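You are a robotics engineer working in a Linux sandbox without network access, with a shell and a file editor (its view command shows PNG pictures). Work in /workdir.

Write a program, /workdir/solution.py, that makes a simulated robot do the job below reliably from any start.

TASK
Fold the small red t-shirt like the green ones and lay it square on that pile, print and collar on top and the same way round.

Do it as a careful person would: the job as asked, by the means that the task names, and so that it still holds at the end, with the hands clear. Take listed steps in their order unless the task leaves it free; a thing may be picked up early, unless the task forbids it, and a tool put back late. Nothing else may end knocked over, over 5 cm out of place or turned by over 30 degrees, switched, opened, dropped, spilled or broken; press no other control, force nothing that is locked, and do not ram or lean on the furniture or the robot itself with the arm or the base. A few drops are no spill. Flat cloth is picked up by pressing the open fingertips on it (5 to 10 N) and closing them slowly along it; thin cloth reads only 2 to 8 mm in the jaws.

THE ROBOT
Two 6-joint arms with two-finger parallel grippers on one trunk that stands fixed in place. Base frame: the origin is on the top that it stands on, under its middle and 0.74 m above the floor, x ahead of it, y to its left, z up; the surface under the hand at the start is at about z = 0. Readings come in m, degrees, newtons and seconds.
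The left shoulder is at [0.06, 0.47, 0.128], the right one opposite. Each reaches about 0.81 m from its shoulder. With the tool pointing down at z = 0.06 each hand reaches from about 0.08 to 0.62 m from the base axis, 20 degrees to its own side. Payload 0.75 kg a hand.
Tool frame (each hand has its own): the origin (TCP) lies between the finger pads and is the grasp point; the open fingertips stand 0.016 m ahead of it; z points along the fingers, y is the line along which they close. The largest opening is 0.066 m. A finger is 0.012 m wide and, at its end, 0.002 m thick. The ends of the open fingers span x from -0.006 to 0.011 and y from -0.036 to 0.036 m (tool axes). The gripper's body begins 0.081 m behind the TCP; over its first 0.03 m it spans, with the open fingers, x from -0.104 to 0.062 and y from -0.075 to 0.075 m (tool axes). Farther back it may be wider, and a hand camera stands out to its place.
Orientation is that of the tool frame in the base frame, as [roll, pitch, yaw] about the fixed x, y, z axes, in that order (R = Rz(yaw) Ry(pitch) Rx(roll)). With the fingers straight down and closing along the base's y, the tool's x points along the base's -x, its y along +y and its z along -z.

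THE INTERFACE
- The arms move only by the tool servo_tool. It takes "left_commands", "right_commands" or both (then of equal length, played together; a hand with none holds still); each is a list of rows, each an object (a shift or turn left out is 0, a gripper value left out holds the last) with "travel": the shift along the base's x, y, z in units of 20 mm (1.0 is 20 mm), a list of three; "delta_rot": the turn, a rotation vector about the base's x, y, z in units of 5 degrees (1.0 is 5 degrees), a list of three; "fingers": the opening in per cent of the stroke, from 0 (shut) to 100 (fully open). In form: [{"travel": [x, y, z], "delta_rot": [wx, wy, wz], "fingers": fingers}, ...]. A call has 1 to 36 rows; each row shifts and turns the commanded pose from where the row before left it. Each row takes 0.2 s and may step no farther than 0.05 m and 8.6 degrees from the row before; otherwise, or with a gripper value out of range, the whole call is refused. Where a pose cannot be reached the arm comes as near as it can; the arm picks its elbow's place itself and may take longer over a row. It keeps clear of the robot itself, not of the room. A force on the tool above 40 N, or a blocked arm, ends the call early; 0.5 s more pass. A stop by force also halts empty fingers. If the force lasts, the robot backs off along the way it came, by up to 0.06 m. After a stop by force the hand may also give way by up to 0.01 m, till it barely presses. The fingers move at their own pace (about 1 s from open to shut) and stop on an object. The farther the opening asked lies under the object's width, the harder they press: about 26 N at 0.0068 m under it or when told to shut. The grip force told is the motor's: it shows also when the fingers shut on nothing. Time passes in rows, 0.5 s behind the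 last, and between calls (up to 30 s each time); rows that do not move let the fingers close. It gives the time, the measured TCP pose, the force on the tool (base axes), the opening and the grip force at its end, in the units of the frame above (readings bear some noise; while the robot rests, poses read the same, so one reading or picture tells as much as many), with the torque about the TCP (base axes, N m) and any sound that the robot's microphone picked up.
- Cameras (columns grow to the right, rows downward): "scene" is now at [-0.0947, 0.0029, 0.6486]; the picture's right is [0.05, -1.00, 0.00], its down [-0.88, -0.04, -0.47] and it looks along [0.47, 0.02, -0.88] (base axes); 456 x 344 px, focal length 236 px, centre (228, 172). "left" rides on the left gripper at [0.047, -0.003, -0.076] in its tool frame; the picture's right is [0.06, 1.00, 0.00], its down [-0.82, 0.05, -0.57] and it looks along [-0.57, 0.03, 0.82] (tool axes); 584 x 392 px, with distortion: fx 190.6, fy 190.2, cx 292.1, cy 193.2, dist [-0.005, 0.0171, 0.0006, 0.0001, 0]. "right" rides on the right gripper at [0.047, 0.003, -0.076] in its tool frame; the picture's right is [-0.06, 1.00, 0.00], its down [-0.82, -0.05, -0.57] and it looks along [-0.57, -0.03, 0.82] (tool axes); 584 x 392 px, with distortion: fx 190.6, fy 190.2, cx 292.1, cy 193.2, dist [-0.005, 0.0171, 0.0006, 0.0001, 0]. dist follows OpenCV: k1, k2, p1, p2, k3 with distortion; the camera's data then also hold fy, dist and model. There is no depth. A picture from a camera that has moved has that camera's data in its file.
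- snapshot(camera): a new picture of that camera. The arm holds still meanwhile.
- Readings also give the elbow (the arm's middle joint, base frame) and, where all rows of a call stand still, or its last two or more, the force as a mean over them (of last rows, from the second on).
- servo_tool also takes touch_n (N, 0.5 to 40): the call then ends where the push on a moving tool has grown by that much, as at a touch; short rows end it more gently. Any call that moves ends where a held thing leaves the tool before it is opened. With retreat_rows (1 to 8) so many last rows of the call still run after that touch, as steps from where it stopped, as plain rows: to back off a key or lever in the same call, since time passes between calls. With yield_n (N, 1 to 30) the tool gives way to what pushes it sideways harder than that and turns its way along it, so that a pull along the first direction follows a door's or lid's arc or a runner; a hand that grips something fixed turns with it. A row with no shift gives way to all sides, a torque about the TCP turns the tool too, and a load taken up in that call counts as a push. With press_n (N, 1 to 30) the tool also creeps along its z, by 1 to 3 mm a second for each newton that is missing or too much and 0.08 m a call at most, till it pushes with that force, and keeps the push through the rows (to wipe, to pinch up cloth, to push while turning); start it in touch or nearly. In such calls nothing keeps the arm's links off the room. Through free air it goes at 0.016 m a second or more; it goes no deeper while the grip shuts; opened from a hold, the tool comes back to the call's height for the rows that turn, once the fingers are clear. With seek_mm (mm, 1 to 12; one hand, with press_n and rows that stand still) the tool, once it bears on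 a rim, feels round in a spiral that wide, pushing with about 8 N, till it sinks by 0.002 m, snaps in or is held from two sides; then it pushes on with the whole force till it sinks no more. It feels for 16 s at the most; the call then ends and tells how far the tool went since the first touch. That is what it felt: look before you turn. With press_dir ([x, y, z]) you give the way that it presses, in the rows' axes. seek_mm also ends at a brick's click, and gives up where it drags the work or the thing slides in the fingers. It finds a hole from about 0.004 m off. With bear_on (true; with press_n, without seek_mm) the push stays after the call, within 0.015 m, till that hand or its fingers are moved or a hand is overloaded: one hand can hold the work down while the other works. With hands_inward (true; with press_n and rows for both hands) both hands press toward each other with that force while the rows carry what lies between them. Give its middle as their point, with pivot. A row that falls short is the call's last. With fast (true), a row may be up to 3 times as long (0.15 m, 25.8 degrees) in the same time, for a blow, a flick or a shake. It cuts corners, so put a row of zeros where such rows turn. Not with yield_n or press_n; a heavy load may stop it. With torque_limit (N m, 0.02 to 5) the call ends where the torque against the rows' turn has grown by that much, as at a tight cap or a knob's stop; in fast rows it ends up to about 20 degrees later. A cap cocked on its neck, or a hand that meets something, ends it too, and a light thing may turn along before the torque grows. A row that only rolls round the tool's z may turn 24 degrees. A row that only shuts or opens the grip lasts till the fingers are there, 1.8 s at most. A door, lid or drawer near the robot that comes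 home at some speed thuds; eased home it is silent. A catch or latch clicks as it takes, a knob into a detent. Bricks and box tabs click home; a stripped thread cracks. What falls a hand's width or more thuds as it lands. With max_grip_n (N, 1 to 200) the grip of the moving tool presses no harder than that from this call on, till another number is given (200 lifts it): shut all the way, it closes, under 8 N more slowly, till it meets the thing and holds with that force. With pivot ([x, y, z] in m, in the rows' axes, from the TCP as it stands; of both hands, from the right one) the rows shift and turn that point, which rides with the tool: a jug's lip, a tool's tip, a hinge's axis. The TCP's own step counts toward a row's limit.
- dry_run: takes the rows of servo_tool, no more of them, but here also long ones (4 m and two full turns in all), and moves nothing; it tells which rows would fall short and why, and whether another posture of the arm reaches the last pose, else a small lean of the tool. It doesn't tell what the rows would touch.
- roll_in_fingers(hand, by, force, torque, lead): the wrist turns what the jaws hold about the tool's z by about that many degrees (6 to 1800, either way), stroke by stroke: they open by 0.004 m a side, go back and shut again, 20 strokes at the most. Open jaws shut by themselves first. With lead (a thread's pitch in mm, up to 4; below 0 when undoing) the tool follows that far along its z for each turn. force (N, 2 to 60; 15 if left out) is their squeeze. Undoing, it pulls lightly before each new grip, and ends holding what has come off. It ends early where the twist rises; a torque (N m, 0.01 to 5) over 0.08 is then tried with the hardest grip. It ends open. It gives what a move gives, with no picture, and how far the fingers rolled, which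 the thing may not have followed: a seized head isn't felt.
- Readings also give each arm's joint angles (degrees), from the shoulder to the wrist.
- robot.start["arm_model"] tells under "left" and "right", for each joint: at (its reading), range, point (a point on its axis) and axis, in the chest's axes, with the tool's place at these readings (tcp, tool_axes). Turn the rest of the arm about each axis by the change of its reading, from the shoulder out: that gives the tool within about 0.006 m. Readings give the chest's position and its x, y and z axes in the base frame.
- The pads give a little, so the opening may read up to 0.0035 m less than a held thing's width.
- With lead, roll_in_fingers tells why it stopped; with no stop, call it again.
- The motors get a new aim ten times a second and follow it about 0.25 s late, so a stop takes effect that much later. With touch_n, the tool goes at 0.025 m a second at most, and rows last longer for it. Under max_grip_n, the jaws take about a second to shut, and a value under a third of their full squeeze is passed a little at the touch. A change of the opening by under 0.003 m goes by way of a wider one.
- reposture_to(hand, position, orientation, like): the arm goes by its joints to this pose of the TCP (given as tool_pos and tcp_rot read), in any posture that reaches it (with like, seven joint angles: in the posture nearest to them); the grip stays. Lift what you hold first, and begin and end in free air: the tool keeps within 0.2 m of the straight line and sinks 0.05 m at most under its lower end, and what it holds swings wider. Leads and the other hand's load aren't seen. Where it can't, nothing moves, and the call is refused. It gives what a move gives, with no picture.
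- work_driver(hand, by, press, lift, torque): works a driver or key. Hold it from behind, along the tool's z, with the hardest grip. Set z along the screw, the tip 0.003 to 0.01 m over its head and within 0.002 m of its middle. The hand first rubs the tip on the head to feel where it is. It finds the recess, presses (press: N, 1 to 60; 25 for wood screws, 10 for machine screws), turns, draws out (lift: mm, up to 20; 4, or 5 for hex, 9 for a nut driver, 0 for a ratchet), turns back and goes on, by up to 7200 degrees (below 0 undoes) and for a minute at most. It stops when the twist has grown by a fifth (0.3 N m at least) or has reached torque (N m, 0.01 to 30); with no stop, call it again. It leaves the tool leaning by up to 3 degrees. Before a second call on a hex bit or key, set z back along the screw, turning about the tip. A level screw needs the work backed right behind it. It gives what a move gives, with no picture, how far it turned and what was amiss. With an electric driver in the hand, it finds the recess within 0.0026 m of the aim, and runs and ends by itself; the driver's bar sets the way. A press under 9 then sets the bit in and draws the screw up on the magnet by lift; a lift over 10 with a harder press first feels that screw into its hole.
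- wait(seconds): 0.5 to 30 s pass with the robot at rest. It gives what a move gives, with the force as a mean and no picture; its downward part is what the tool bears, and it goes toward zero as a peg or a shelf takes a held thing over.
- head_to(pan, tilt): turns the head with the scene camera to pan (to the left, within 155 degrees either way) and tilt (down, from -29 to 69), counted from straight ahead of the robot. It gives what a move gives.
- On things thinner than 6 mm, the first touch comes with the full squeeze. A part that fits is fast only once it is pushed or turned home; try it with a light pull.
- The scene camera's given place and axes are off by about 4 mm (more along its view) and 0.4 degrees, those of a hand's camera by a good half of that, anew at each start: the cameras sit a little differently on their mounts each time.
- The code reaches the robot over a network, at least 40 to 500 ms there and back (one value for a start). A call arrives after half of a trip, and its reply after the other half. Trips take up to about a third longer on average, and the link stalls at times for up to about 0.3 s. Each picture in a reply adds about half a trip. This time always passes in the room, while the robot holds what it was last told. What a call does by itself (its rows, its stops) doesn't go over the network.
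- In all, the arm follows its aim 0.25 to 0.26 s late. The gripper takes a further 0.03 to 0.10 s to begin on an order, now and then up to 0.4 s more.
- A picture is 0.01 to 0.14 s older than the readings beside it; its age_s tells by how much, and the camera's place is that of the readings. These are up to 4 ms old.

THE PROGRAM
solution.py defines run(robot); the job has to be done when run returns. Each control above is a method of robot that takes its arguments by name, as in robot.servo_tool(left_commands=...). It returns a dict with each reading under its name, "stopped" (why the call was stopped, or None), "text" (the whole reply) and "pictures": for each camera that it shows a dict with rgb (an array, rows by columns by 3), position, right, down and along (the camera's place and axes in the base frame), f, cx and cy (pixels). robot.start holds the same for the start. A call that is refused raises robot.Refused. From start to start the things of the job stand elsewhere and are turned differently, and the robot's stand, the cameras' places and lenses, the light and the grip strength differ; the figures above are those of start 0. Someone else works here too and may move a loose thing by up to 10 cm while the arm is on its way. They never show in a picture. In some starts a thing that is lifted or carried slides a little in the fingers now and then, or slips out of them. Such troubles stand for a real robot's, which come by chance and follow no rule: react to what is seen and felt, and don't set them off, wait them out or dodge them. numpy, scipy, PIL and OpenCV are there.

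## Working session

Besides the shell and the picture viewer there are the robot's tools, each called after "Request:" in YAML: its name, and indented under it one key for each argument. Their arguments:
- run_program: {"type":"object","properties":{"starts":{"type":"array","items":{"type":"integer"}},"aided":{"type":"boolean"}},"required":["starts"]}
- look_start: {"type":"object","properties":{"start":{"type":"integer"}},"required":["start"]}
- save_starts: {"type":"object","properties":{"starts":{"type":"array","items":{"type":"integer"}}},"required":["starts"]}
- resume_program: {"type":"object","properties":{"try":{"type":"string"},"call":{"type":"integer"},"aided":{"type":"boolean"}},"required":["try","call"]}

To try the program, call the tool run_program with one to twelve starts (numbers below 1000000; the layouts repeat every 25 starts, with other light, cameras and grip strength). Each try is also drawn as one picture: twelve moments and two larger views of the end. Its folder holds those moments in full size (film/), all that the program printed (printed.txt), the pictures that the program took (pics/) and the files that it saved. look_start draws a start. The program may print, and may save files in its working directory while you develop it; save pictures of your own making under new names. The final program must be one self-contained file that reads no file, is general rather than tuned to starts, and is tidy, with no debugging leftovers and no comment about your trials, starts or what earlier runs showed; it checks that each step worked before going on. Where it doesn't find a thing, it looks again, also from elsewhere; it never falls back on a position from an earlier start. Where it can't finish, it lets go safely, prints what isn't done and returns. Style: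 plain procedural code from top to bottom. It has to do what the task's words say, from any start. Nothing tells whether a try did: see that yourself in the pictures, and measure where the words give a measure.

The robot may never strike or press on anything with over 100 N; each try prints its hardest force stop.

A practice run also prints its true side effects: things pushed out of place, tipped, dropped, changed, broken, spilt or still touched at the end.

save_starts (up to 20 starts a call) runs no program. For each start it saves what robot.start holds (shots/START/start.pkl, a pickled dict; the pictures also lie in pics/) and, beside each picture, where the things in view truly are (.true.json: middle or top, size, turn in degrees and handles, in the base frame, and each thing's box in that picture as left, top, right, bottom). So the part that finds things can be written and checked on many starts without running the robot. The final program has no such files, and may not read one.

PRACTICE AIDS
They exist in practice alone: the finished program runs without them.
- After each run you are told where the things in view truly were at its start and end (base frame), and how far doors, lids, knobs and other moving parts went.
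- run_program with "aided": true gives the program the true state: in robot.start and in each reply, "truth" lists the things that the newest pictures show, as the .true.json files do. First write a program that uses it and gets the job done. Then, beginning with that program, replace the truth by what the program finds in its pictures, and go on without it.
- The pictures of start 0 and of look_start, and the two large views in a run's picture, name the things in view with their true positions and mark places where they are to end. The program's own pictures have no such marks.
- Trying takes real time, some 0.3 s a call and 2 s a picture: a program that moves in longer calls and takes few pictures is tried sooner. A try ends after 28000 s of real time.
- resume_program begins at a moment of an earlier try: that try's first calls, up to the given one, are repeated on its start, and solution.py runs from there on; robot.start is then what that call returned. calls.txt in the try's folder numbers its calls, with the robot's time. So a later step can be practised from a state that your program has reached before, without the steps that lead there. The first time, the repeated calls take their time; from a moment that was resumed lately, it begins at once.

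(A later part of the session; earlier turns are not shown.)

```bash
cd /workdir && wc -l dev/main.py && cat dev/main.py
```

```text
946 dev/main.py
"""Fold the red t-shirt like the green ones and lay it on their pile.

The spread shirt is turned sideways, its sides are folded in and its collar is folded over onto its hem. The
folded shirt is then slid up to the pile, drawn onto it by one corner and squared up.

Lengths are in metres, forces in newtons, leans of the tool in degrees and all other angles in radians.
"""
import cv2
import numpy as np
from scipy.ndimage import map_coordinates
from scipy.optimize import least_squares
from scipy.spatial.transform import Rotation

SIDE = {"left": 1, "right": -1}
HAND = {1: "left", -1: "right"}
UP = np.array([0.0, 0.0, 1.0])

STROKE = 0.066                 # the fingers' largest opening
TIP = 0.016                    # the fingertips stand this far ahead of the TCP
WRIST = 0.216                  # from the fingertips back to the wrist's middle
ARM = 0.606                    # from the shoulder to the wrist, stretched out

PINCH_FORCE = 9                # push on the cloth while the fingers close
CLOTH = 0.0016                 # the least opening of fingers that have a hold of cloth
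RETRY_LEANS = (0, 3, -2, 5, 1)  # added to the fingers' lean at each attempt of a pinch
PILE_TOP = 0.042               # height of the pile of two folded shirts
TOW_BEARING = np.radians(143.5)  # from a folded shirt's collar round to its corner at the left end of the fold
NEAT = 0.025                   # how far size and edges may differ from the pile's

WOOD = np.array([1.16, 1.0, 0.77])  # red, green and blue of the table in neutral light
CELL = 0.002                   # cell size of the top view of the table
MAP = np.stack(np.broadcast_arrays(*np.ogrid[0:0.85:CELL, -0.6:0.95:CELL], 0.0), axis=-1)

state = {}                     # the last readings, the last look at the scene and each hand's commanded pose


# ---------------------------------------------------------------- geometry

def unit(vector):
    return vector / max(np.linalg.norm(vector), 1e-9)


def at_height(point, z):
    return np.array([point[0], point[1], z])


def heading(angle):
    return np.array([np.cos(angle), np.sin(angle), 0.0])


def bearing(vector):
    return np.arctan2(vector[1], vector[0])


def angle_between(first, second):
    return np.arctan2(np.cross(first, second)[2], first @ second)


def yawed(angle):
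    return Rotation.from_rotvec(angle * UP)


def steps(count):
    return np.linspace(0, 1, count + 1)[1:]


def shifted(points, pivot, shift):
    """Points after a slide over the table; `shift` is x, y and a turn about the pivot."""
    return pivot + at_height(shift, 0) + yawed(shift[2]).apply(points - pivot)


def pointing_down(facing):
    """Fingers down, closing across `facing`, with the hand's camera looking along it."""
    return Rotation.from_matrix(np.column_stack([-facing, np.cross(UP, facing), -UP]))


def leaned(turn, toward, degrees):
    """Swing the fingertips toward a level direction."""
    return Rotation.from_rotvec(np.cross(toward, UP) * np.radians(degrees)) * turn


def outward_of(hand, point):
    return unit(at_height(point - state["shoulder"][hand], 0))


def reachable(hand, tip, turn):
    """Whether the arm takes this pose with both its elbow and its wrist well short of straight."""
    fingers = turn.apply(UP)
    arm = tip - WRIST * fingers - state["shoulder"][hand]
    stretch = np.linalg.norm(arm)
    if not 0.17 < stretch < ARM - 0.02:
        return False
    forearm_slope = np.arccos(stretch / ARM) - np.arcsin(arm[2] / stretch)
    return fingers @ (np.sin(forearm_slope) * unit(at_height(arm, 0)) + np.cos(forearm_slope) * UP) < -0.2


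def within_reach(hand, tip, turn, toward=None):
    """Lean the tool, along its arm's direction unless told another, as little as the arm needs."""
    if toward is None:
        toward = outward_of(hand, tip)
    for degrees in sorted(range(-60, 61), key=abs):
        if reachable(hand, tip, leaned(turn, toward, degrees)):
            return leaned(turn, toward, degrees)
    raise RuntimeError("the shirt is out of reach")


def wrist_roll(hand, tip, turn):
    """The tool's turn about the vertical, counted from the arm's own direction, and its lean."""
    lean = Rotation.align_vectors([turn.apply(UP)], [-UP])[0]
    return angle_between(outward_of(hand, tip), (lean.inv() * turn).apply([-1, 0, 0])), lean.as_rotvec()


def route(hand, start, goal, width):
    """Waypoints along a straight line that turn the wrist the way round that it can go."""
    roll_a, lean_a = wrist_roll(hand, *start[:2])
    roll_b, lean_b = wrist_roll(hand, *goal[:2])
    path = []
    for t in steps(8):
        tip = start[0] + t * (goal[0] - start[0])
        facing = yawed(roll_a + t * (roll_b - roll_a)).apply(outward_of(hand, tip))
        turn = Rotation.from_rotvec(lean_a + t * (lean_b - lean_a)) * pointing_down(facing)
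        path.append((tip, within_reach(hand, tip, turn), width))
    return path


# ---------------------------------------------------------------- moving

def measured(hand):
    """Fingertip position and tool orientation, as the motors read them."""
    turn = Rotation.from_euler("xyz", state["reading"][hand + "_tcp_rot"], degrees=True)
    return np.array(state["reading"][hand + "_tool_pos"]) + TIP * turn.apply(UP), turn


def opening(hand):
    return state["reading"][hand + "_width"]


def move(robot, paths, step=0.045, rest=0, **options):
    """Take the hands together through their lists of (fingertip, orientation, opening). Tells if they arrived."""
    rows = {hand: [] for hand in paths}
    for goals in zip(*paths.values()):
        shifts, spins = {}, {}
        for hand, (tip, turn, _) in zip(paths, goals):
            last_tip, last_turn = state[hand]
            shifts[hand] = tip - last_tip - TIP * (turn.apply(UP) - last_turn.apply(UP))
            spins[hand] = (turn * last_turn.inv()).as_rotvec(degrees=True)
            state[hand] = (tip, turn)
        count = 1 + int(max(max(np.linalg.norm(shifts[hand]) / step, np.linalg.norm(spins[hand]) / 8.4)
                            for hand in paths))
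        for hand, (_, _, width) in zip(paths, goals):
            row = {"travel": (shifts[hand] / count / 0.02).tolist(), "delta_rot": (spins[hand] / count / 5).tolist()}
            if width is not None:
                row["fingers"] = float(np.clip(100 * width / STROKE, 0, 100))
            rows[hand] += [row] * count
    for hand in paths:
        rows[hand] += [{}] * rest
    for first in range(0, max(map(len, rows.values())), 36):
        commands = {hand + "_commands": rows[hand][first:first + 36] for hand in paths}
        state["reading"] = robot.servo_tool(**commands, **options)
        if state["reading"]["stopped"]:
            break
    if state["reading"]["stopped"] or any(np.linalg.norm(measured(hand)[0] - state[hand][0]) > 0.04 for hand in paths):
        state.update({hand: measured(hand) for hand in paths})
        return False
    return True


def park(robot):
    """Raise the hands and take them to the sides, out of the scene camera's way, with the elbows up."""
    paths = {}
    for hand, side in SIDE.items():
        tip, turn = state[hand]
        above = at_height(tip, max(tip[2], 0.13))
        aside = np.array([0.38, side * 0.42, 0.30])
        paths[hand] = [(above, within_reach(hand, above, turn), None)]
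        paths[hand] += route(hand, paths[hand][0], (aside, pointing_down(heading(0))), None)
    move(robot, paths)
    for hand in SIDE:
        tip, turn, _ = paths[hand][-1]
        try:
            state["reading"] = robot.reposture_to(hand=hand, position=(tip - TIP * turn.apply(UP)).tolist(),
                                                  orientation=turn.as_euler("xyz", degrees=True).tolist(),
                                                  like=[10, 0, 0, 80, 0, 105, 10])
            state[hand] = measured(hand) if state["reading"]["stopped"] else (tip, turn)
        except robot.Refused:
            print("The", hand, "arm keeps its posture.")


def travel(robot, goals, widths):
    """Take the hands through free air to poses over the cloth."""
    paths = {}
    for hand, (tip, turn) in goals.items():
        paths[hand] = route(hand, state[hand], (at_height(tip, max(tip[2], 0.13)), turn), widths[hand])
        paths[hand].append((tip, within_reach(hand, tip, turn), None))
    return move(robot, paths)


def bear_down(robot, hands, force):
    """Command the hands lower till each presses with about this force. The farther out, the softer the arm."""
    for _ in range(12):
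        paths = {}
        for hand in hands:
            tip, turn = state[hand]
            missing = force - state["reading"][hand + "_contact_force"][2]
            softness = np.sum((tip - state["shoulder"][hand])[:2] ** 2) / 330
            if missing > 0.25 * force:
                paths[hand] = [(tip - np.clip(missing * softness, 0.001, 0.005) * UP, turn, None)]
        if not paths:
            return
        move(robot, paths)


def press(robot, goals, force):
    """Set the fingertips down on the cloth and press."""
    paths = {}
    for hand, (tip, turn) in goals.items():
        lowest = np.abs(turn.as_matrix()[2, :2]) @ (0.008, opening(hand) / 2 + 0.002)
        paths[hand] = [(tip + (lowest + gap) * UP, turn, None) for gap in (0.02, 0.001)]
    move(robot, paths, step=0.015)
    bear_down(robot, goals, force)


def let_go(robot, hands, width=0.03):
    """Open about the lower finger, then draw the fingers out along themselves."""
    paths = {}
    for hand in hands:
        tip, turn = state[hand]
        raised = tip + abs(turn.apply([0, 1, 0])[2]) * width / 2 * UP
        paths[hand] = [(tip + t * (raised - tip), turn, t * width) for t in (0.4, 0.8, 1, 1)]
        for back in (0.015, 0.035, 0.06):
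            point = raised - back * turn.apply(UP)
            paths[hand].append((point, within_reach(hand, point, turn), None))
    move(robot, paths)


def set_down(robot, hand):
    """Lower the hand till it touches what lies under it, and let go."""
    tip, turn = state[hand]
    if tip[2] > 0.03:
        move(robot, {hand: [(at_height(tip, 0.02), turn, None)]}, step=0.005, touch_n=6)
    let_go(robot, [hand])


# ---------------------------------------------------------------- seeing

def take_picture(robot, camera):
    """A new picture, with its colour cast taken out by the wood of the table."""
    picture = robot.snapshot(camera=camera)["pictures"][camera]
    rgb = picture["rgb"].astype(np.float32)
    smooth = cv2.blur(rgb, (5, 5))
    r, g, b = cv2.split(smooth)
    wood = smooth[(r > 1.25 * b) & (r < 1.5 * g) & (g > 60)]
    if len(wood) > 2000:
        rgb *= WOOD / np.median(wood / wood[:, 1:2], axis=0)
    return dict(picture, rgb=rgb)


def redness(picture):
    """Above zero where the picture shows red cloth."""
    r, g, b = cv2.split(cv2.GaussianBlur(picture["rgb"], (0, 0), 0.6))
    return (r - 2 * g + np.minimum(b, g)) / (r + 15) - 0.2


def greenness(picture):
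    """Above zero where the picture shows green cloth."""
    r, g, b = cv2.split(cv2.GaussianBlur(picture["rgb"], (0, 0), 0.6))
    return (g - np.maximum(r, 1.08 * b)) / (g + 15) - 0.01


def woodiness(picture):
    """Above zero where the picture shows the bare table."""
    r, g, b = cv2.split(cv2.GaussianBlur(picture["rgb"], (0, 0), 0.8))
    warm = (r > 1.15 * b) & (r > g) & (redness(picture) < 0)
    bright = g > 0.5 * np.percentile(np.append(g[warm], 100), 80)
    return (warm & bright & (np.abs(b / (r + 1) * WOOD[0] / WOOD[2] - 1) < 0.27)).astype(np.float32) - 0.5


def cleaned(mask, size):
    return cv2.morphologyEx(mask.astype(np.uint8), cv2.MORPH_OPEN, np.ones((size, size)))


def bridged(mask, size):
    return cv2.morphologyEx(mask, cv2.MORPH_CLOSE, np.ones((size, size)))


def widened(mask, size):
    return cv2.dilate(mask, np.ones((size, size)))


def pixels_of(picture, points):
    """Where points of the base frame show in a picture of the scene camera."""
    offset = points - picture["position"]
    depth = np.maximum(offset @ picture["along"], 1e-3)
    return np.stack([picture["cx"] + picture["f"] * (offset @ picture["right"]) / depth,
                     picture["cy"] + picture["f"] * (offset @ picture["down"]) / depth], axis=-1)


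def rays_of(picture, pixels):
    lens = np.array([[picture["f"], 0, picture["cx"]], [0, picture.get("fy", picture["f"]), picture["cy"]], [0, 0, 1]])
    flat = cv2.undistortPoints(np.array(pixels, float).reshape(-1, 1, 2), lens,
                               np.array(picture.get("dist", np.zeros(5)), float))[:, 0]
    return flat[:, :1] * picture["right"] + flat[:, 1:] * picture["down"] + picture["along"]


def on_plane(eye, rays, height):
    return eye + rays * (height - eye[2]) / np.minimum(rays[:, 2:], -0.1)


def from_above(picture, score, height):
    """Where a score of the scene picture is positive, drawn on the level plane at that height."""
    pixels = pixels_of(picture, MAP + height * UP).astype(np.float32)
    return (cv2.remap(score, pixels, None, cv2.INTER_LINEAR, borderValue=-1) > 0).astype(np.uint8)


def largest_blot(mask):
    contours = cv2.findContours(cleaned(mask, 3), cv2.RETR_EXTERNAL, cv2.CHAIN_APPROX_NONE)[0]
    return max(contours, key=cv2.contourArea, default=None)


def patch_of(mask, height):
    """The largest blot of a top view: its middle, its outline and a map of distances to that outline."""
    contour = largest_blot(mask)
    if contour is None or cv2.contourArea(contour) * CELL ** 2 < 0.012:
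        return None
    mask = cv2.drawContours(np.zeros_like(mask), [contour], 0, 1, -1)
    outside = cv2.distanceTransform(1 - mask, cv2.DIST_L2, 5)
    inside = cv2.distanceTransform(mask, cv2.DIST_L2, 5)
    distance = cv2.GaussianBlur(np.where(mask, 0.5 - inside, outside - 0.5) * CELL, (0, 0), 1.2)
    return {"middle": MAP[mask > 0].mean(axis=0), "outline": MAP[contour[:, 0, 1], contour[:, 0, 0]],
            "distance": distance, "height": height}


def distance_to(patch, points):
    """Distance from a patch's outline: below zero inside it."""
    cells = (points - MAP[0, 0])[:, :2].T / CELL
    return map_coordinates(patch["distance"], cells, order=1, mode="nearest", output=float)


def edge_along(patch, start, direction):
    """Where a line from a point inside a patch leaves it."""
    line = start + np.outer(np.arange(0, 0.5, 0.001), direction)
    inside = np.flatnonzero(distance_to(patch, line) < 0)
    if len(inside) == 0:
        raise RuntimeError("the shirt does not lie as expected")
    return at_height(line[inside[-1]], patch["height"])


def footprint(picture, score, bottom, top):
    """The plan of a folded shirt with its print: what its silhouettes at its bottom and its top have in common."""
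    common = np.ones(MAP.shape[:2], np.uint8)
    for height in (bottom, top):
        contour = largest_blot(bridged(cleaned(from_above(picture, score, height), 3), 23))
        if contour is None:
            return None
        common &= cv2.fillConvexPoly(np.zeros_like(common), cv2.convexHull(contour), 1)
< truncated lines 358-664 >
...d(radius, 3))  # DEV
        foot = at_height(tip - radius * out, 0) - error
        facing = grip_at(tip, out, grips[hand][2])[2]
        swivel = arc["swivel"] * angle_between(grips[hand][1], out)
        tip_in = arc["tip_in"] + max(0, np.degrees(np.arcsin((yawed(swivel) * turn).apply(UP) @ facing)) - 4)
        paths[hand] = []
        for t in steps(14):
            point = foot + radius * np.cos(t * np.pi) * out + min(1, 1.5 * t) * drift.get(hand, 0)
            point[2] += np.hypot(arc["end_height"] * min(1, 2 * t), arc["rise"] * radius * np.sin(t * np.pi))
            pose = leaned(leaned(yawed(t * swivel) * turn, facing, -t * tip_in), out, t * arc["trail"])
            paths[hand].append((point, within_reach(hand, point, pose), None))
    if not move(robot, paths):
        log("HELD False", [round(opening(hand) * 1000, 1) for hand in paths])  # DEV
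        done = min(np.argmin([np.linalg.norm(goal[0] - state[hand][0]) for goal in path])
                   for hand, path in paths.items())
        move(robot, {hand: path[done:] if done > 8 else path[done::-1] for hand, path in paths.items()})
    if drift: take_picture(robot, "scene")  # DEV
    let_go(robot, grips)


# ---------------------------------------------------------------- folding

def sideways_shift(shirt):
    """The slide that lays the spread shirt across the table where there is room, and the side its collar goes to."""
    room = room_around(state["scene"])
    choices = []
    for side in (1, -1):
        for offset in np.arange(0.0, 0.125, 0.01):
            shift = at_height(np.array([0.34, side * offset, 0]) - shirt["middle"],
                              angle_between(shirt["along"], heading(side * 1.62)))
            gap = min(distance_to(room, shifted(shirt["outline"], shirt["middle"], part)).min()
                      for part in (0.4 * shift, 0.7 * shift, shift, shift - [0.075, 0, 0]))
            cost = -10 * min(gap, 0.03) + 0.3 * np.linalg.norm(shift[:2]) + 0.05 * abs(shift[2]) + abs(offset - 0.05)
            choices.append((cost, shift, side))
    return min(choices, key=lambda choice: choice[0])[1:]


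def lay_sideways(robot):
    """Turn the spread shirt so that one hand has its collar end and the other its hem."""
    for _ in range(7):
        shirt = spread_shirt(find_shirt(robot, 0.002))
        shift, side = sideways_shift(shirt)
        log("sideways", side, shift.round(3))  # DEV
        if np.all(np.abs(shift) < (0.025, 0.04, 0.14)):
            brief("flat", shirt)  # DEV
            return shirt
        up, out = shirt["length"] * shirt["along"], side * 0.245 * shirt["span"] * shirt["across"]
        spots = {HAND[side]: shirt["hem"] + 0.79 * up + out, HAND[-side]: shirt["hem"] + 0.1 * up - out}
        slide(robot, spots, shirt["middle"], shift)
    raise RuntimeError("the shirt does not slide into place")


def fold_side(robot, shirt, side, width, place):
    """Fold one side in to leave a strip of the given width, with one hand at the cuff and the other at the hem."""
    arc = {"rise": 0.7, "end_height": 0.016, "trail": 38, "tip_in": 0, "swivel": 1}
    collar_side = 1 if shirt["along"][1] > 0 else -1
    retries = list(RETRY_LEANS)
    for _ in range(9):
        hem, along, out = shirt["hem"], shirt["along"], side * shirt["across"]
        middle = hem + shirt["length"] / 2 * along
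        sleeve = shirt["outline"][(shirt["outline"] - middle) @ along > 0] - hem
        cuff = np.mean(sleeve[sleeve @ out > (sleeve @ out).max() - 0.006] @ along)
        edges = {HAND[collar_side]: edge_along(shirt, hem + (cuff - 0.005) * along, out),
                 HAND[-collar_side]: edge_along(shirt, hem + 0.025 * along, out)}
        log("SIDE", [int(1000 * (edge - hem) @ out) for edge in edges.values()], middle.round(3), round(np.degrees(bearing(along)), 1))  # DEV
        other_side = np.mean([(hem - edge_along(shirt, middle + end * along, -out)) @ out for end in (-0.15, 0, 0.15)])
        crease = width - other_side + 0.003 if other_side < 0.7 * width else width / 2 + 0.0085
        grips = {hand: grip_at(edge, out, outward_of(hand, edge + 0.15 * out))
                 for hand, edge in edges.items() if (edge - hem) @ out > crease + 0.028}
        if not grips:
            return shirt
        if np.linalg.norm((place - middle) * [1, 0.5, 0]) > 0.03:
            spots = {HAND[end * collar_side]: middle + (0.36 * end * shirt["length"] - 0.015) * along
                     for end in (1, -1)}
            slide(robot, spots, middle, place - middle)
        elif retries:
            errors = pinch(robot, shirt, grips, 0.012, np.add((7, 2.5), retries.pop(0)))
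            if errors:
                fold_over(robot, shirt, grips, errors, middle + crease * out, out, arc, {})
        shirt = follow_shirt(robot, shirt, out)
    raise RuntimeError("a side of the shirt does not stay folded in")


def shoulder_grips(strip):
    """Where the hands take the shoulders of the strip, whose collar points at the robot."""
    left = -strip["across"]
    grips = {}
    for hand, side in SIDE.items():
        reach = strip["outline"] @ (0.5 * strip["along"] + 0.87 * side * left)
        corner = strip["outline"][reach > reach.max() - 0.003].mean(axis=0)
        out = yawed(-side * 0.38).apply(strip["along"])
        grips[hand] = grip_at(edge_along(strip, corner - 0.012 * side * left - 0.05 * out, out), out, side * left)
    return grips


def fold_end(robot, along, length):
    """Turn the strip's collar toward the robot and fold it over onto the hem. Gives the way that it then points."""
    arc = {"rise": 0.57, "end_height": 0.026, "trail": 20, "tip_in": 10, "swivel": 1.6}
    retries = list(RETRY_LEANS)
    for _ in range(10):
        strip = rectangle(find_shirt(robot, 0.005), along)
        brief("strip", strip)  # DEV
        middle, along = strip["middle"], strip["along"]
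        if strip["length"] < 1.3 * length:
            return -along
        shift = at_height(np.array([0.365, 0, 0]) - middle, angle_between(along, heading(np.pi)))
        if np.any(np.abs(shift) > (0.025, 0.035, 0.14)):
            collar_side = 1 if along[1] > 0 else -1
            spots = {HAND[end * collar_side]: middle + end * (strip["length"] / 2 - 0.04) * along for end in (1, -1)}
            along = slide(robot, spots, middle, shift).apply(along)
            log("along", round(np.degrees(bearing(along))))  # DEV
        elif retries:
            grips = shoulder_grips(strip)
            splay = max(0, 280 * (0.14 - (grips["right"][0] - grips["left"][0]) @ strip["across"]))
            errors = pinch(robot, strip, grips, 0.012, np.add((8, 3), retries.pop(0)), splay)
            if errors:
                drift = {hand: (0.008 - 0.009 * side) * strip["across"] for hand, side in SIDE.items()}
                crease = middle + (strip["length"] / 2 - length - 0.037) * along
                fold_over(robot, strip, grips, errors, crease, along, arc, drift)
    raise RuntimeError("the shirt does not stay folded in half")


# ---------------------------------------------------------------- stacking

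def leading_corner(pack):
    """The folded shirt's corner at the left end of its fold, and the direction from its middle to there."""
    out = unit(pack["width"] * pack["across"] - pack["length"] * pack["along"])
    return edge_along(pack, pack["middle"], out), out


def shift_onto(pack, pile):
    """The slide that would lay the folded shirt square on the pile."""
    return at_height(pile["middle"] - pack["middle"], angle_between(pack["along"], pile["along"]))


def edge_error(pack, pile):
    """About how far the folded shirt's edges lie from the pile's through its being shifted and turned."""
    shift = shift_onto(pack, pile)
    return max(abs(shift @ pile["along"]), abs(shift @ pile["across"])) + 0.08 * abs(shift[2])


def tow(robot, pack, pile):
    """Pinch a corner of the folded shirt and draw it along its diagonal onto the pile, steering by sight."""
    corner, out = leading_corner(pack)
    grip = grip_at(corner, out, outward_of("left", corner + 0.15 * out))
    errors = pinch(robot, pack, {"left": grip}, 0.011, (15, 7), locate=corner_error, hover=0.04)
    if errors is None:
        return
    error = errors["left"] + pack["base"] * UP
    held = at_height(measured("left")[0] + error, 0)
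    end = shifted(held, pack["middle"], shift_onto(pack, pile))
    ahead = yawed(TOW_BEARING).apply(pile["along"])
    aside = np.cross(UP, ahead)
    run_up = np.clip(np.linalg.norm(end - held), 0.01, 0.27)
    entry = end - run_up * ahead
    upright = yawed(angle_between(out, ahead)) * pointing_down(grip[2])

    def draw(points):
        path = []
        for point in points:
            to_go = min(1, np.linalg.norm(end - point) / 0.27)
            tip = at_height(point, PILE_TOP + 0.013 + min(0.05, 0.12 * to_go)) - error
            path.append((tip, within_reach("left", tip, leaned(upright, -ahead, 10 * (1 - to_go))), None))
        return move(robot, {"left": path}, step=0.025)

    going = not follow_pile(take_picture(robot, "scene"), pile) and draw([(held + entry) / 2, entry])
    steer = 0
    for to_go in (0.21, 0.165, 0.12, 0.075):
        if going and run_up > to_go + 0.02:
            going = draw([end - to_go * ahead + steer * aside])
            picture, height = take_picture(robot, "scene"), PILE_TOP + 0.016 - 0.18 * to_go
            seen = footprint(picture, redness(picture), height, height)
            if seen:
                log("mid", round((seen["middle"] - pile["middle"]) @ aside, 3), round(steer, 3))  # DEV
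                steer = np.clip(steer - 2 * (seen["middle"] - pile["middle"]) @ aside, -0.035, 0.035)
    if going and run_up > 0.06:
        going = draw([end - 0.035 * ahead + 0.2 * steer * aside])
    for part in (0.7, 1):
        seen = going and folded_shirt(take_picture(robot, "scene"), pile["along"], PILE_TOP)
        if seen:
            here, gap = at_height(state["left"][0] + error, 0), shift_onto(seen, pile)
            log("gap", round(gap @ ahead, 3), round(gap @ aside, 3), round(np.degrees(gap[2]), 1))  # DEV
            steer = np.clip(0.6 * gap @ aside + 0.1 * gap[2], -0.012, 0.012)
            end = here + np.clip(gap @ ahead, 0, 0.07) * ahead + steer * aside
            going = draw([here + part * (end - here)])
    if going:
        let_go(robot, ["left"], 0.035)
    else:
        log("tow stopped")  # DEV
        set_down(robot, "left")


def staging(pile):
    """Where the folded shirt waits on the table, off the pile's far right corner, and which way it points."""
    for swing in np.arange(0, -1, -0.02):
        middle = pile["middle"] + yawed(swing).apply(0.265 * pile["along"] - 0.22 * pile["across"])
        if middle[0] < 0.6:
            break
    return {"middle": middle, "along": yawed(swing).apply(pile["along"])}


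def stack(robot, along):
    """Bring the folded shirt onto the pile and square it up. Gives the two as they were last seen."""
    pile = find_pile(robot)
    nudges = 2
    for attempt in range(1, 16):
        pack = find_folded(robot, along, PILE_TOP)
        follow_pile(state["scene"], pile)
        shift = shift_onto(pack, pile)
        if np.linalg.norm(shift[:2]) <= 0.24: brief("end", pack); log("off", shift.round(3), round(edge_error(pack, pile), 3)); inspect(robot, pack)  # DEV
        if np.linalg.norm(shift[:2]) > 0.24:
            pack, pile = find_folded(robot, along, 0), find_pile(robot)
            brief("pack", pack); brief("pile", pile)  # DEV
            shift = shift_onto(pack, staging(pile))
            if np.linalg.norm(shift[:2]) > 0.025 or abs(shift[2]) > 0.08 * attempt:
                turn = slide(robot, {"left": pack["middle"] + 0.006 * UP}, pack["middle"], shift, STROKE, 8)
                along = turn.apply(pack["along"])
                log("along", round(np.degrees(bearing(along))))  # DEV
            else:
                tow(robot, pack, pile)
                along = unit(pack["along"] + pile["along"])
        elif shift @ leading_corner(pack)[1] > 0.03:
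            tow(robot, pack, pile)
        elif edge_error(pack, pile) > 0.9 * NEAT and nudges:
            nudges -= 1
            with_slack = at_height(shift[:2] + 0.01 * unit(shift[:2]), 1.5 * shift[2])
            slide(robot, {"left": at_height(pack["middle"], pack["height"])}, pack["middle"], with_slack, STROKE, 13)
        else:
            return pack, pile
    raise RuntimeError("the folded shirt does not come onto the pile")


def flaws_of(pack, pile):
    """What the last picture shows to be amiss with the shirt on the pile."""
    printed = print_on(state["scene"], redness(state["scene"]), pack, PILE_TOP + 0.025)
    log("print", printed is not None and ((printed - pack["middle"]) @ pile["along"]).round(3))  # DEV
    checks = {"its edges are off the pile's": edge_error(pack, pile) > NEAT,
              "its length differs from the pile's": abs(pack["length"] - pile["length"]) > NEAT,
              "its print does not show at the fold": printed is None or (printed - pack["middle"]) @ pile["along"] > 0}
    return [flaw for flaw, found in checks.items() if found]


# ---------------------------------------------------------------- the job

def give_up(robot):
    """Put down what the hands hold and take them clear."""
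    state.update({hand: measured(hand) for hand in SIDE})
    try:
        for hand in SIDE:
            if state["reading"][hand + "_finger_force"] > 1:
                set_down(robot, hand)
        park(robot)
    except (RuntimeError, robot.Refused):
        rows = [{"fingers": 60}] + [{"travel": [0, 0, 1]}] * 5
        robot.servo_tool(left_commands=rows, right_commands=rows)


def run(robot):
    state["reading"] = robot.start
    state["shoulder"] = {hand: np.add(robot.start["chest position"], robot.start["arm_model"][hand]["point"][1])
                         for hand in SIDE}
    state.update({hand: measured(hand) for hand in SIDE})
    variant(robot)  # DEV
    to_do = ["folding the sides in", "folding the shirt in half", "laying it on the pile"]
    try:
        park(robot)
        pile = find_pile(robot)
        brief("pile", pile)  # DEV

        shirt = lay_sideways(robot)
        near = -1 if shirt["across"][0] > 0 else 1
        aside = (shirt["hem"] + shirt["length"] / 2 * shirt["along"])[1]
        shirt = fold_side(robot, shirt, near, pile["width"], np.array([0.34, aside, 0]))
        shirt = fold_side(robot, shirt, -near, pile["width"], np.array([0.27, aside, 0]))
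        to_do.pop(0)

        along = fold_end(robot, shirt["along"], pile["length"])
        to_do.pop(0)

        flaws = flaws_of(*stack(robot, along))
        print("The shirt lies folded on the pile" + "".join(", but " + flaw for flaw in flaws) + ".")
    except Exception as trouble:
        import traceback; log(traceback.format_exc())  # DEV
        print("Not done: {} ({}).".format(", ".join(to_do), trouble))
        give_up(robot)
```

```bash
cd /workdir && ls runs | tail -20 && ls runs/033_start17 runs/033_start17/pics | head -80 && cat runs/033_start17/printed.txt
```

```text
031_start254
031_start256
031_start257
031_start258
031_start259
031_start261
031_start262
032_start262
033_start13
033_start14
033_start15
033_start16
033_start17
033_start18
033_start19
033_start20
033_start21
033_start22
033_start23
033_start24
runs/033_start17:
calls.txt
film
film.png
pics
printed.txt
solution.py

runs/033_start17/pics:
000_left.json
000_left.png
000_right.json
000_right.png
000_scene.json
000_scene.png
006_scene.json
006_scene.png
007_scene.json
007_scene.png
009_scene.json
009_scene.png
018_scene.json
018_scene.png
020_scene.json
020_scene.png
021_right.json
021_right.png
022_left.json
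022_left.png
029_scene.json
029_scene.png
037_scene.json
037_scene.png
039_scene.json
039_scene.png
047_scene.json
047_scene.png
049_scene.json
049_scene.png
050_right.json
050_right.png
051_left.json
051_left.png
056_scene.json
056_scene.png
064_scene.json
064_scene.png
065_scene.json
065_scene.png
067_scene.json
067_scene.png
077_scene.json
077_scene.png
079_scene.json
079_scene.png
080_left.json
080_left.png
081_right.json
081_right.png
088_scene.json
088_scene.png
095_scene.json
095_scene.png
096_scene.json
096_scene.png
097_scene.json
097_scene.png
098_scene.json
098_scene.png
099_scene.json
099_scene.png
101_scene.json
101_scene.png
105_scene.json
105_scene.png
106_scene.json
106_scene.png
107_scene.json
107_scene.png
109_scene.json
Not done: laying it on the pile (the folded shirt does not come onto the pile).
```

```bash
cd /workdir && sed -n 356,668p dev/main.py
```

```text
    return patch_of(common, (bottom + top) / 2)


def rectangle(patch, roughly):
    """A patch with the middle, axes and size of a folded shirt whose collar lies roughly in the given direction."""
    rim = patch["outline"] - patch["middle"]
    angles = bearing(roughly) + np.radians(np.arange(-45, 45))
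    angle = min(angles, key=lambda a: np.ptp(rim @ heading(a)) * np.ptp(rim @ heading(a + np.pi / 2)))
    for _ in range(2):
        u, v = rim @ heading(angle), rim @ heading(angle + np.pi / 2)
        sides = [(np.abs(u) < 0.33 * np.ptp(u)) & (sign * v > 0) for sign in (1, -1)]
        angle += np.mean([np.polyfit(u[side], v[side], 1)[0] for side in sides])
    along, across = heading(angle), heading(angle + np.pi / 2)
    left, right = (np.mean(rim[side] @ across) for side in sides)
    low, high = np.percentile(rim @ along, [4, 99.5])
    return dict(patch, middle=patch["middle"] + (low + high) / 2 * along + (left + right) / 2 * across,
                along=along, across=across, length=high - low + CELL, width=left - right + CELL)


def print_on(picture, score, patch, height):
    """The middle of the print on a folded shirt, or None if no print shows."""
    printed = from_above(picture, -score, height) & (patch["distance"] < -0.008)
    return MAP[printed > 0].mean(axis=0) if printed.sum() >= 50 else None


def green_pile(picture):
    """The pile's rectangle; its collar is at the end away from the print."""
    score = greenness(picture)
    patch = footprint(picture, score, 0.2 * PILE_TOP, 0.85 * PILE_TOP)
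    printed = patch and print_on(picture, score, patch, PILE_TOP)
    if printed is None:
        return None
    silhouette = from_above(picture, score, patch["height"]) & (patch["distance"] < 0.04)
    return dict(rectangle(patch, patch["middle"] - printed), silhouette=silhouette)


def follow_pile(picture, pile):
    """Bring the pile's place up to date, though most of it may be hidden. Tells if it has been moved."""
    green = from_above(picture, greenness(picture), pile["height"])
    nearby = np.linalg.norm(MAP - pile["middle"], axis=-1) < 0.26
    log("pile strays", np.sum(nearby & (cleaned(green, 7) > widened(pile["silhouette"], 9))))  # DEV
    if np.sum(nearby & (cleaned(green, 7) > widened(pile["silhouette"], 9))) < 300:
        return False
    evidence = green - from_above(picture, woodiness(picture), pile["height"]).astype(np.float32)
    fit = cv2.matchTemplate(np.pad(evidence, 60), pile["silhouette"].astype(np.float32), cv2.TM_CCORR)
    cells = np.subtract(np.unravel_index(fit.argmax(), fit.shape), 60)
    pile["middle"] = pile["middle"] + at_height(CELL * cells, 0)
    pile["silhouette"] = np.roll(pile["silhouette"], cells, (0, 1))
    return True


def folded_shirt(picture, roughly, base):
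    """The rectangle of the folded red shirt, taken to lie on a surface of the given height."""
    patch = footprint(picture, redness(picture), base + 0.004, base + 0.016)
    return patch and dict(rectangle(patch, roughly), base=base)


def spread_shirt(patch):
    """A patch with the axes, hem and length of the spread shirt, found from its mirror symmetry."""
    middle = patch["middle"]
    rim = patch["outline"] - middle

    def asymmetry(angle):
        across = np.cross(UP, heading(angle))
        return np.abs(distance_to(patch, middle + rim - 2 * np.outer(rim @ across, across))).mean()

    along = heading(min(np.radians(np.arange(-90, 90, 0.5)), key=asymmetry))
    across = np.cross(UP, along)
    if rim[np.argmax(np.abs(rim @ across))] @ along < 0:
        along, across = -along, -across
    u, v = rim @ along, rim @ across
    hem = np.median(u[(u < 0) & (np.abs(v) < 0.5 * v.max())]) - CELL / 2
    return dict(patch, hem=middle + hem * along, along=along, across=across, length=u.max() - hem, span=np.ptp(v))


def search(robot, what, finder):
    """Look for a thing with the hands out of the way, turning the head till all of it shows."""
    if any(state[hand][0][2] < 0.27 for hand in SIDE):
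        park(robot)
    for pan, tilt in ((12, 55), (-15, 55), (38, 50), (5, 40), (12, 68)):
        if np.abs(np.subtract(state["reading"]["head pan, tilt"], (pan, tilt))).max() > 2:
            state["reading"] = robot.head_to(pan=pan, tilt=tilt)
        state["scene"] = picture = take_picture(robot, "scene")
        found = finder(picture)
        if found is not None:
            pixels = pixels_of(picture, found["outline"] + found["height"] * UP)
            if (pixels > 6).all() and (pixels < np.array(picture["rgb"].shape[1::-1]) - 7).all():
                return found
    raise RuntimeError(what + " is not in view")


def find_shirt(robot, height):
    return search(robot, "the red shirt",
                  lambda picture: patch_of(from_above(picture, redness(picture), height), height))


def find_folded(robot, roughly, base):
    return search(robot, "the red shirt", lambda picture: folded_shirt(picture, roughly, base))


def find_pile(robot):
    return search(robot, "the green pile", green_pile)


def shirt_has_moved(robot):
    """Whether red shows where there was none at the last search."""
    before, now = (cleaned(redness(picture) > 0, 3) for picture in (state["scene"], take_picture(robot, "scene")))
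    log("shirt strays", round(np.sum(now > widened(before, 5)) / before.sum(), 3))  # DEV
    return np.sum(now > widened(before, 5)) > 0.03 * before.sum()


def room_around(picture):
    """A map of distances to whatever is neither bare table nor the red shirt."""
    r, g, b = cv2.split(cv2.GaussianBlur(picture["rgb"], (0, 0), 0.8))
    free = bridged(from_above(picture, np.minimum(r - 1.15 * b, r - g), 0), 9)
    return {"distance": CELL * cv2.distanceTransform(free, cv2.DIST_L2, 5)}


def rim_rays(picture):
    """Sight lines to the places where red cloth borders on the bare table."""
    score = redness(picture)
    red = cleaned(score > 0, 3)
    other = cleaned((woodiness(picture) < 0) & (red == 0), 2)
    other[[0, -1]] = other[:, [0, -1]] = 1
    rim = (red & widened(1 - red, 3)) > widened(other, 7)
    slope = np.stack(np.gradient(score), axis=-1)[rim]
    refined = np.argwhere(rim) - np.clip(slope * (score[rim] / ((slope ** 2).sum(axis=1) + 1e-6))[:, None], -1, 1)
    return rays_of(picture, refined[::1 + len(refined) // 400, ::-1]) if len(refined) >= 30 else None


def outline_error(robot, hand, patch, spot):
    """How far the hand truly is from its reading: match the shirt's outline in its camera to the scene's."""
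    picture = take_picture(robot, hand)
    rays = rim_rays(picture)
    if rays is None:
        return None
    tip = measured(hand)[0]

    def rim(error):
        spin = Rotation.from_rotvec(error[3:])
        eye = tip + error[:3] + spin.apply(picture["position"] - tip)
        points = on_plane(eye, spin.apply(rays), patch["height"])
        return points, 0.002 + 0.05 * ((points - eye) @ picture["along"]) ** 2

    def misfit(error):
        points, blur = rim(error)
        terms = distance_to(patch, points) / blur
        return np.concatenate([terms / (1 + terms ** 2) ** 0.3, error[:3] / 0.004, error[3:] / 0.02])

    error = least_squares(misfit, np.zeros(6), x_scale=[0.005] * 3 + [0.03] * 3, max_nfev=30).x
    points, blur = rim(error)
    misses = np.abs(distance_to(patch, points))
    log("hand_error", hand, np.round(error[:3] * 1000, 1), np.round(np.degrees(error[3:]), 1), np.mean(misses < 2 * blur).round(2))  # DEV
    if np.mean(misses < 2 * blur) < 0.55 or np.linalg.norm(error[:3]) > 0.045:
        return None
    near = points[(np.linalg.norm(points - spot, axis=1) < 0.05) & (misses < 0.015)]
    local = least_squares(lambda shift: np.append(distance_to(patch, near + at_height(shift, 0)), shift), [0.0, 0.0],
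                          x_scale=0.005, max_nfev=10).x
    return at_height(error[:2] + local, 0), Rotation.from_rotvec(error[3:])


def corner_error(robot, hand, patch, spot):
    """How far the hand truly is from its reading, judged by where its camera sees a corner of the folded shirt."""
    picture = take_picture(robot, hand)
    red = cleaned(redness(picture) > 0, 5)
    if not red.any():
        return None
    seen = on_plane(picture["position"], rays_of(picture, np.argwhere(red)[:, ::-1]), patch["height"])
    out = unit(at_height(spot - patch["middle"], 0))
    corners = []
    for points in (patch["outline"], seen):
        points = points[np.linalg.norm((points - spot)[:, :2], axis=1) < 0.08]
        if len(points) < 10:
            return None
        reach = points @ out
        flanks = points[reach > reach.max() - 0.016] @ np.cross(UP, out)
        corners.append(reach.max() * out + (flanks.min() + flanks.max()) / 2 * np.cross(UP, out))
    log("corner_error", np.round((corners[0] - corners[1]) * 1000, 1))  # DEV
    if np.linalg.norm(corners[0] - corners[1]) > 0.045:
        return None
    return corners[0] - corners[1], Rotation.identity()


def track(picture, patch, pivot, out, guess):
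    """How the part of the shirt that stays on the table, inside the pivot, has slid since `patch` was seen."""
    rays = rim_rays(picture)
    if rays is None:
        return guess
    seen = on_plane(picture["position"], rays, patch["height"])
    seen = seen[(seen - shifted(pivot, pivot, guess)) @ yawed(guess[2]).apply(out) < -0.02]

    def misfit(shift, scale):
        terms = distance_to(patch, pivot + yawed(-shift[2]).apply(seen - pivot - at_height(shift, 0))) / scale
        return np.concatenate([terms / (1 + terms ** 2) ** 0.4, (shift - guess) / [0.02, 0.02, 0.05]])

    shift = guess
    for scale in (0.02, 0.006, 0.002):
        shift = least_squares(misfit, shift, args=(scale,), x_scale=[0.01, 0.01, 0.05], max_nfev=20).x
    log("track", np.round(guess, 3), np.round(shift, 3), len(seen), np.mean(np.abs(misfit(shift, 0.002)) < 1).round(2))  # DEV
    return shift


def follow_shirt(robot, shirt, out):
    """Look again, and bring the shirt's axes up to date from the side that lies opposite `out`."""
    patch = find_shirt(robot, 0.003)
    guess = sum(((patch["outline"] @ axis).min() - (shirt["outline"] @ axis).min()) * axis
                for axis in (out, shirt["along"]))
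    pivot = shirt["hem"] + shirt["length"] / 2 * shirt["along"] + 0.07 * out
    shift = track(state["scene"], shirt, pivot, out, guess)
    return {**shirt, **patch, "hem": shifted(shirt["hem"], pivot, shift),
            "along": yawed(shift[2]).apply(shirt["along"]), "across": yawed(shift[2]).apply(shirt["across"])}


# ---------------------------------------------------------------- handling the cloth

def slide(robot, spots, pivot, shift, width=0.008, force=6):
    """Slide and turn the shirt with fingertips pressed on it at the given spots. Gives the turn that was made."""
    count = 2 + int((np.linalg.norm(shift[:2]) + 0.22 * abs(shift[2])) / 0.025)
    between = np.mean(list(spots.values()), axis=0)
    paths = {}
    for hand, spot in spots.items():
        facing = bearing(outward_of(hand, pivot + at_height(shift, 0) / 2)) - shift[2] / 2
        paths[hand] = []
        for t in np.linspace(0, 1, count + 1):
            point = shifted(spot + 0.025 * min(1, 3 * t) * (spot - between), pivot, t * shift)
            turn = pointing_down(heading(facing + t * shift[2]))
            paths[hand].append((point, within_reach(hand, point + 0.02 * outward_of(hand, point), turn)))
    above = {hand: (path[0][0] + 0.035 * UP, path[0][1]) for hand, path in paths.items()}
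    if not travel(robot, above, dict.fromkeys(spots, width)) or shirt_has_moved(robot):
        return yawed(0)
    press(robot, {hand: path[0] for hand, path in paths.items()}, force)
    for hand, path in paths.items():
        paths[hand] = [(at_height(point, state[hand][0][2]), turn, None) for point, turn in path[1:]]
    move(robot, paths, press_n=force - 1, press_dir=[0, 0, -1])
    log("SLID")  # DEV
    move(robot, {hand: [(state[hand][0] + 0.06 * UP, state[hand][1], None)] for hand in spots}, step=0.025)
    return yawed(np.mean([(state[hand][1] * above[hand][1].inv()).as_rotvec()[2] for hand in spots]))


def grip_at(edge, out, toward):
    """A place on the shirt's edge, the way out of the cloth there, and the way along it that the hand faces."""
    return edge, out, np.cross(UP, out) * np.sign(np.cross(UP, out) @ toward)


def close_on_cloth(robot, grips, widths, leans):
    """Shut the pressed fingers slowly, easing their lean so that the inner one stays down on the cloth."""
    turns = {hand: state[hand][1] for hand in grips}
    closed = 0
    for _ in range(3):
        paths = {hand: [] for hand in grips}
        for hand, (_, out, _) in grips.items():
            sink = widths[hand] / 2 * np.radians(leans[0] - 2)
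            for t in steps(8)[int(8 * closed):]:
                tip = state[hand][0] - sink * ((1 - closed) ** 2 - (1 - t) ** 2) * UP
                turn = leaned(turns[hand], out, (leans[0] - leans[1]) * min(1, 1.6 * t))
                paths[hand].append((tip, turn, (1 - t) * widths[hand]))
        if move(robot, paths, rest=2):
            return
        closed = np.clip(min(1 - opening(hand) / widths[hand] for hand in grips), 0, 0.9)
        bear_down(robot, grips, PINCH_FORCE)


def pinch(robot, patch, grips, depth, leans, splay=0, locate=outline_error, hover=0.07):
    """Pinch up the shirt's edge at each hand's place, with one finger `depth` inside it and the other outside.

    `leans` is the fingers' lean toward the cloth before and after they close; `splay` leans two wrists apart.
    Gives how far each hand truly is from its reading, or None if a hand got no hold.
    """
    goals, above, widths, errors = {}, {}, {}, {}
    for hand, (edge, out, facing) in grips.items():
        rim = [(edge_along(patch, edge - 0.06 * out + aside * facing, out) - edge) @ out
               for aside in (-0.007, 0, 0.006)]
        widths[hand] = min(0.06, 2 * (np.ptp(rim) + depth + 0.007))
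        tip = edge + (max(rim) + 0.007 - widths[hand] / 2) * out
        turn = within_reach(hand, tip, leaned(leaned(pointing_down(facing), -facing, splay), -out, leans[0]), facing)
        goals[hand] = (tip, turn)
        above[hand] = (tip - hover * turn.apply(UP) + 0.002 * splay * facing, turn)
    if not travel(robot, above, widths) or shirt_has_moved(robot):
        return None
    for hand, (tip, turn) in goals.items():
        found = locate(robot, hand, patch, grips[hand][0])
        if found is None:
            return None
        errors[hand], twist = found
        goals[hand] = (tip - errors[hand], within_reach(hand, tip - errors[hand], twist.inv() * turn, grips[hand][2]))
    press(robot, goals, PINCH_FORCE)
    close_on_cloth(robot, grips, widths, leans)
    log("PINCH", [round(opening(hand) * 1000, 1) for hand in grips], "of", [int(widths[hand] * 1000) for hand in grips], round(splay, 1))  # DEV
    if all(opening(hand) >= CLOTH for hand in grips):
        return {hand: at_height(errors[hand], 0.001 - measured(hand)[0][2]) for hand in grips}
    move(robot, {hand: [(state[hand][0] + rise * UP, state[hand][1], part * widths[hand])
                        for rise, part in ((0.004, 0.3), (0.008, 0.7), (0.02, 1), (0.05, 1))] for hand in grips})
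    return None


def fold_over(robot, patch, grips, errors, crease, out, arc, drift):
    """Carry the pinched edge in an arc over the crease, set it down and let go.

    If a hand loses its hold on the way, the edge is laid down on the side of the crease that is nearer.
    """
    shift = track(take_picture(robot, "scene"), patch, crease, out, 0.005 * out)
    crease, out = shifted(crease, crease, shift), yawed(shift[2]).apply(out)
    paths = {}
    for hand, error in errors.items():
        tip, turn = measured(hand)[0] + error, state[hand][1]
        radius = (tip - crease) @ out
        log("radius", round(radius, 3))  # DEV
        foot = at_height(tip - radius * out, 0) - error
        facing = grip_at(tip, out, grips[hand][2])[2]
        swivel = arc["swivel"] * angle_between(grips[hand][1], out)
        tip_in = arc["tip_in"] + max(0, np.degrees(np.arcsin((yawed(swivel) * turn).apply(UP) @ facing)) - 4)
        paths[hand] = []
        for t in steps(14):
```

```bash
cd /workdir && sed -n 88,135p runs/033_start17/calls.txt | cut -c1-260
```

```text
88 142.9 s servo_tool
89 143.8 s reposture_to
90 144.6 s reposture_to
91 144.6 s snapshot
92 144.8 s snapshot
93 145.0 s snapshot
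94 149.3 s servo_tool
95 149.4 s snapshot
96 153.7 s servo_tool
97 154.5 s reposture_to
98 155.3 s reposture_to
99 155.4 s snapshot
100 155.6 s snapshot
101 155.9 s snapshot
102 160.3 s servo_tool
103 160.4 s snapshot
104 164.6 s servo_tool
105 165.4 s reposture_to
106 166.2 s reposture_to
107 166.3 s snapshot
108 166.6 s snapshot
109 166.8 s snapshot
110 171.2 s servo_tool
111 171.2 s snapshot
112 175.5 s servo_tool
113 176.3 s reposture_to
114 177.1 s reposture_to
115 177.2 s snapshot
116 177.5 s snapshot
117 177.7 s snapshot
118 182.1 s servo_tool
119 182.2 s snapshot
120 186.5 s servo_tool
121 187.3 s reposture_to
122 188.1 s reposture_to
123 188.2 s snapshot
124 188.4 s snapshot
125 188.7 s snapshot
126 193.1 s servo_tool
127 193.2 s snapshot
128 197.4 s servo_tool
129 198.2 s reposture_to
130 199.0 s reposture_to
131 199.1 s snapshot
132 199.4 s snapshot
133 199.6 s snapshot
134 204.0 s servo_tool
135 204.0 s snapshot
```

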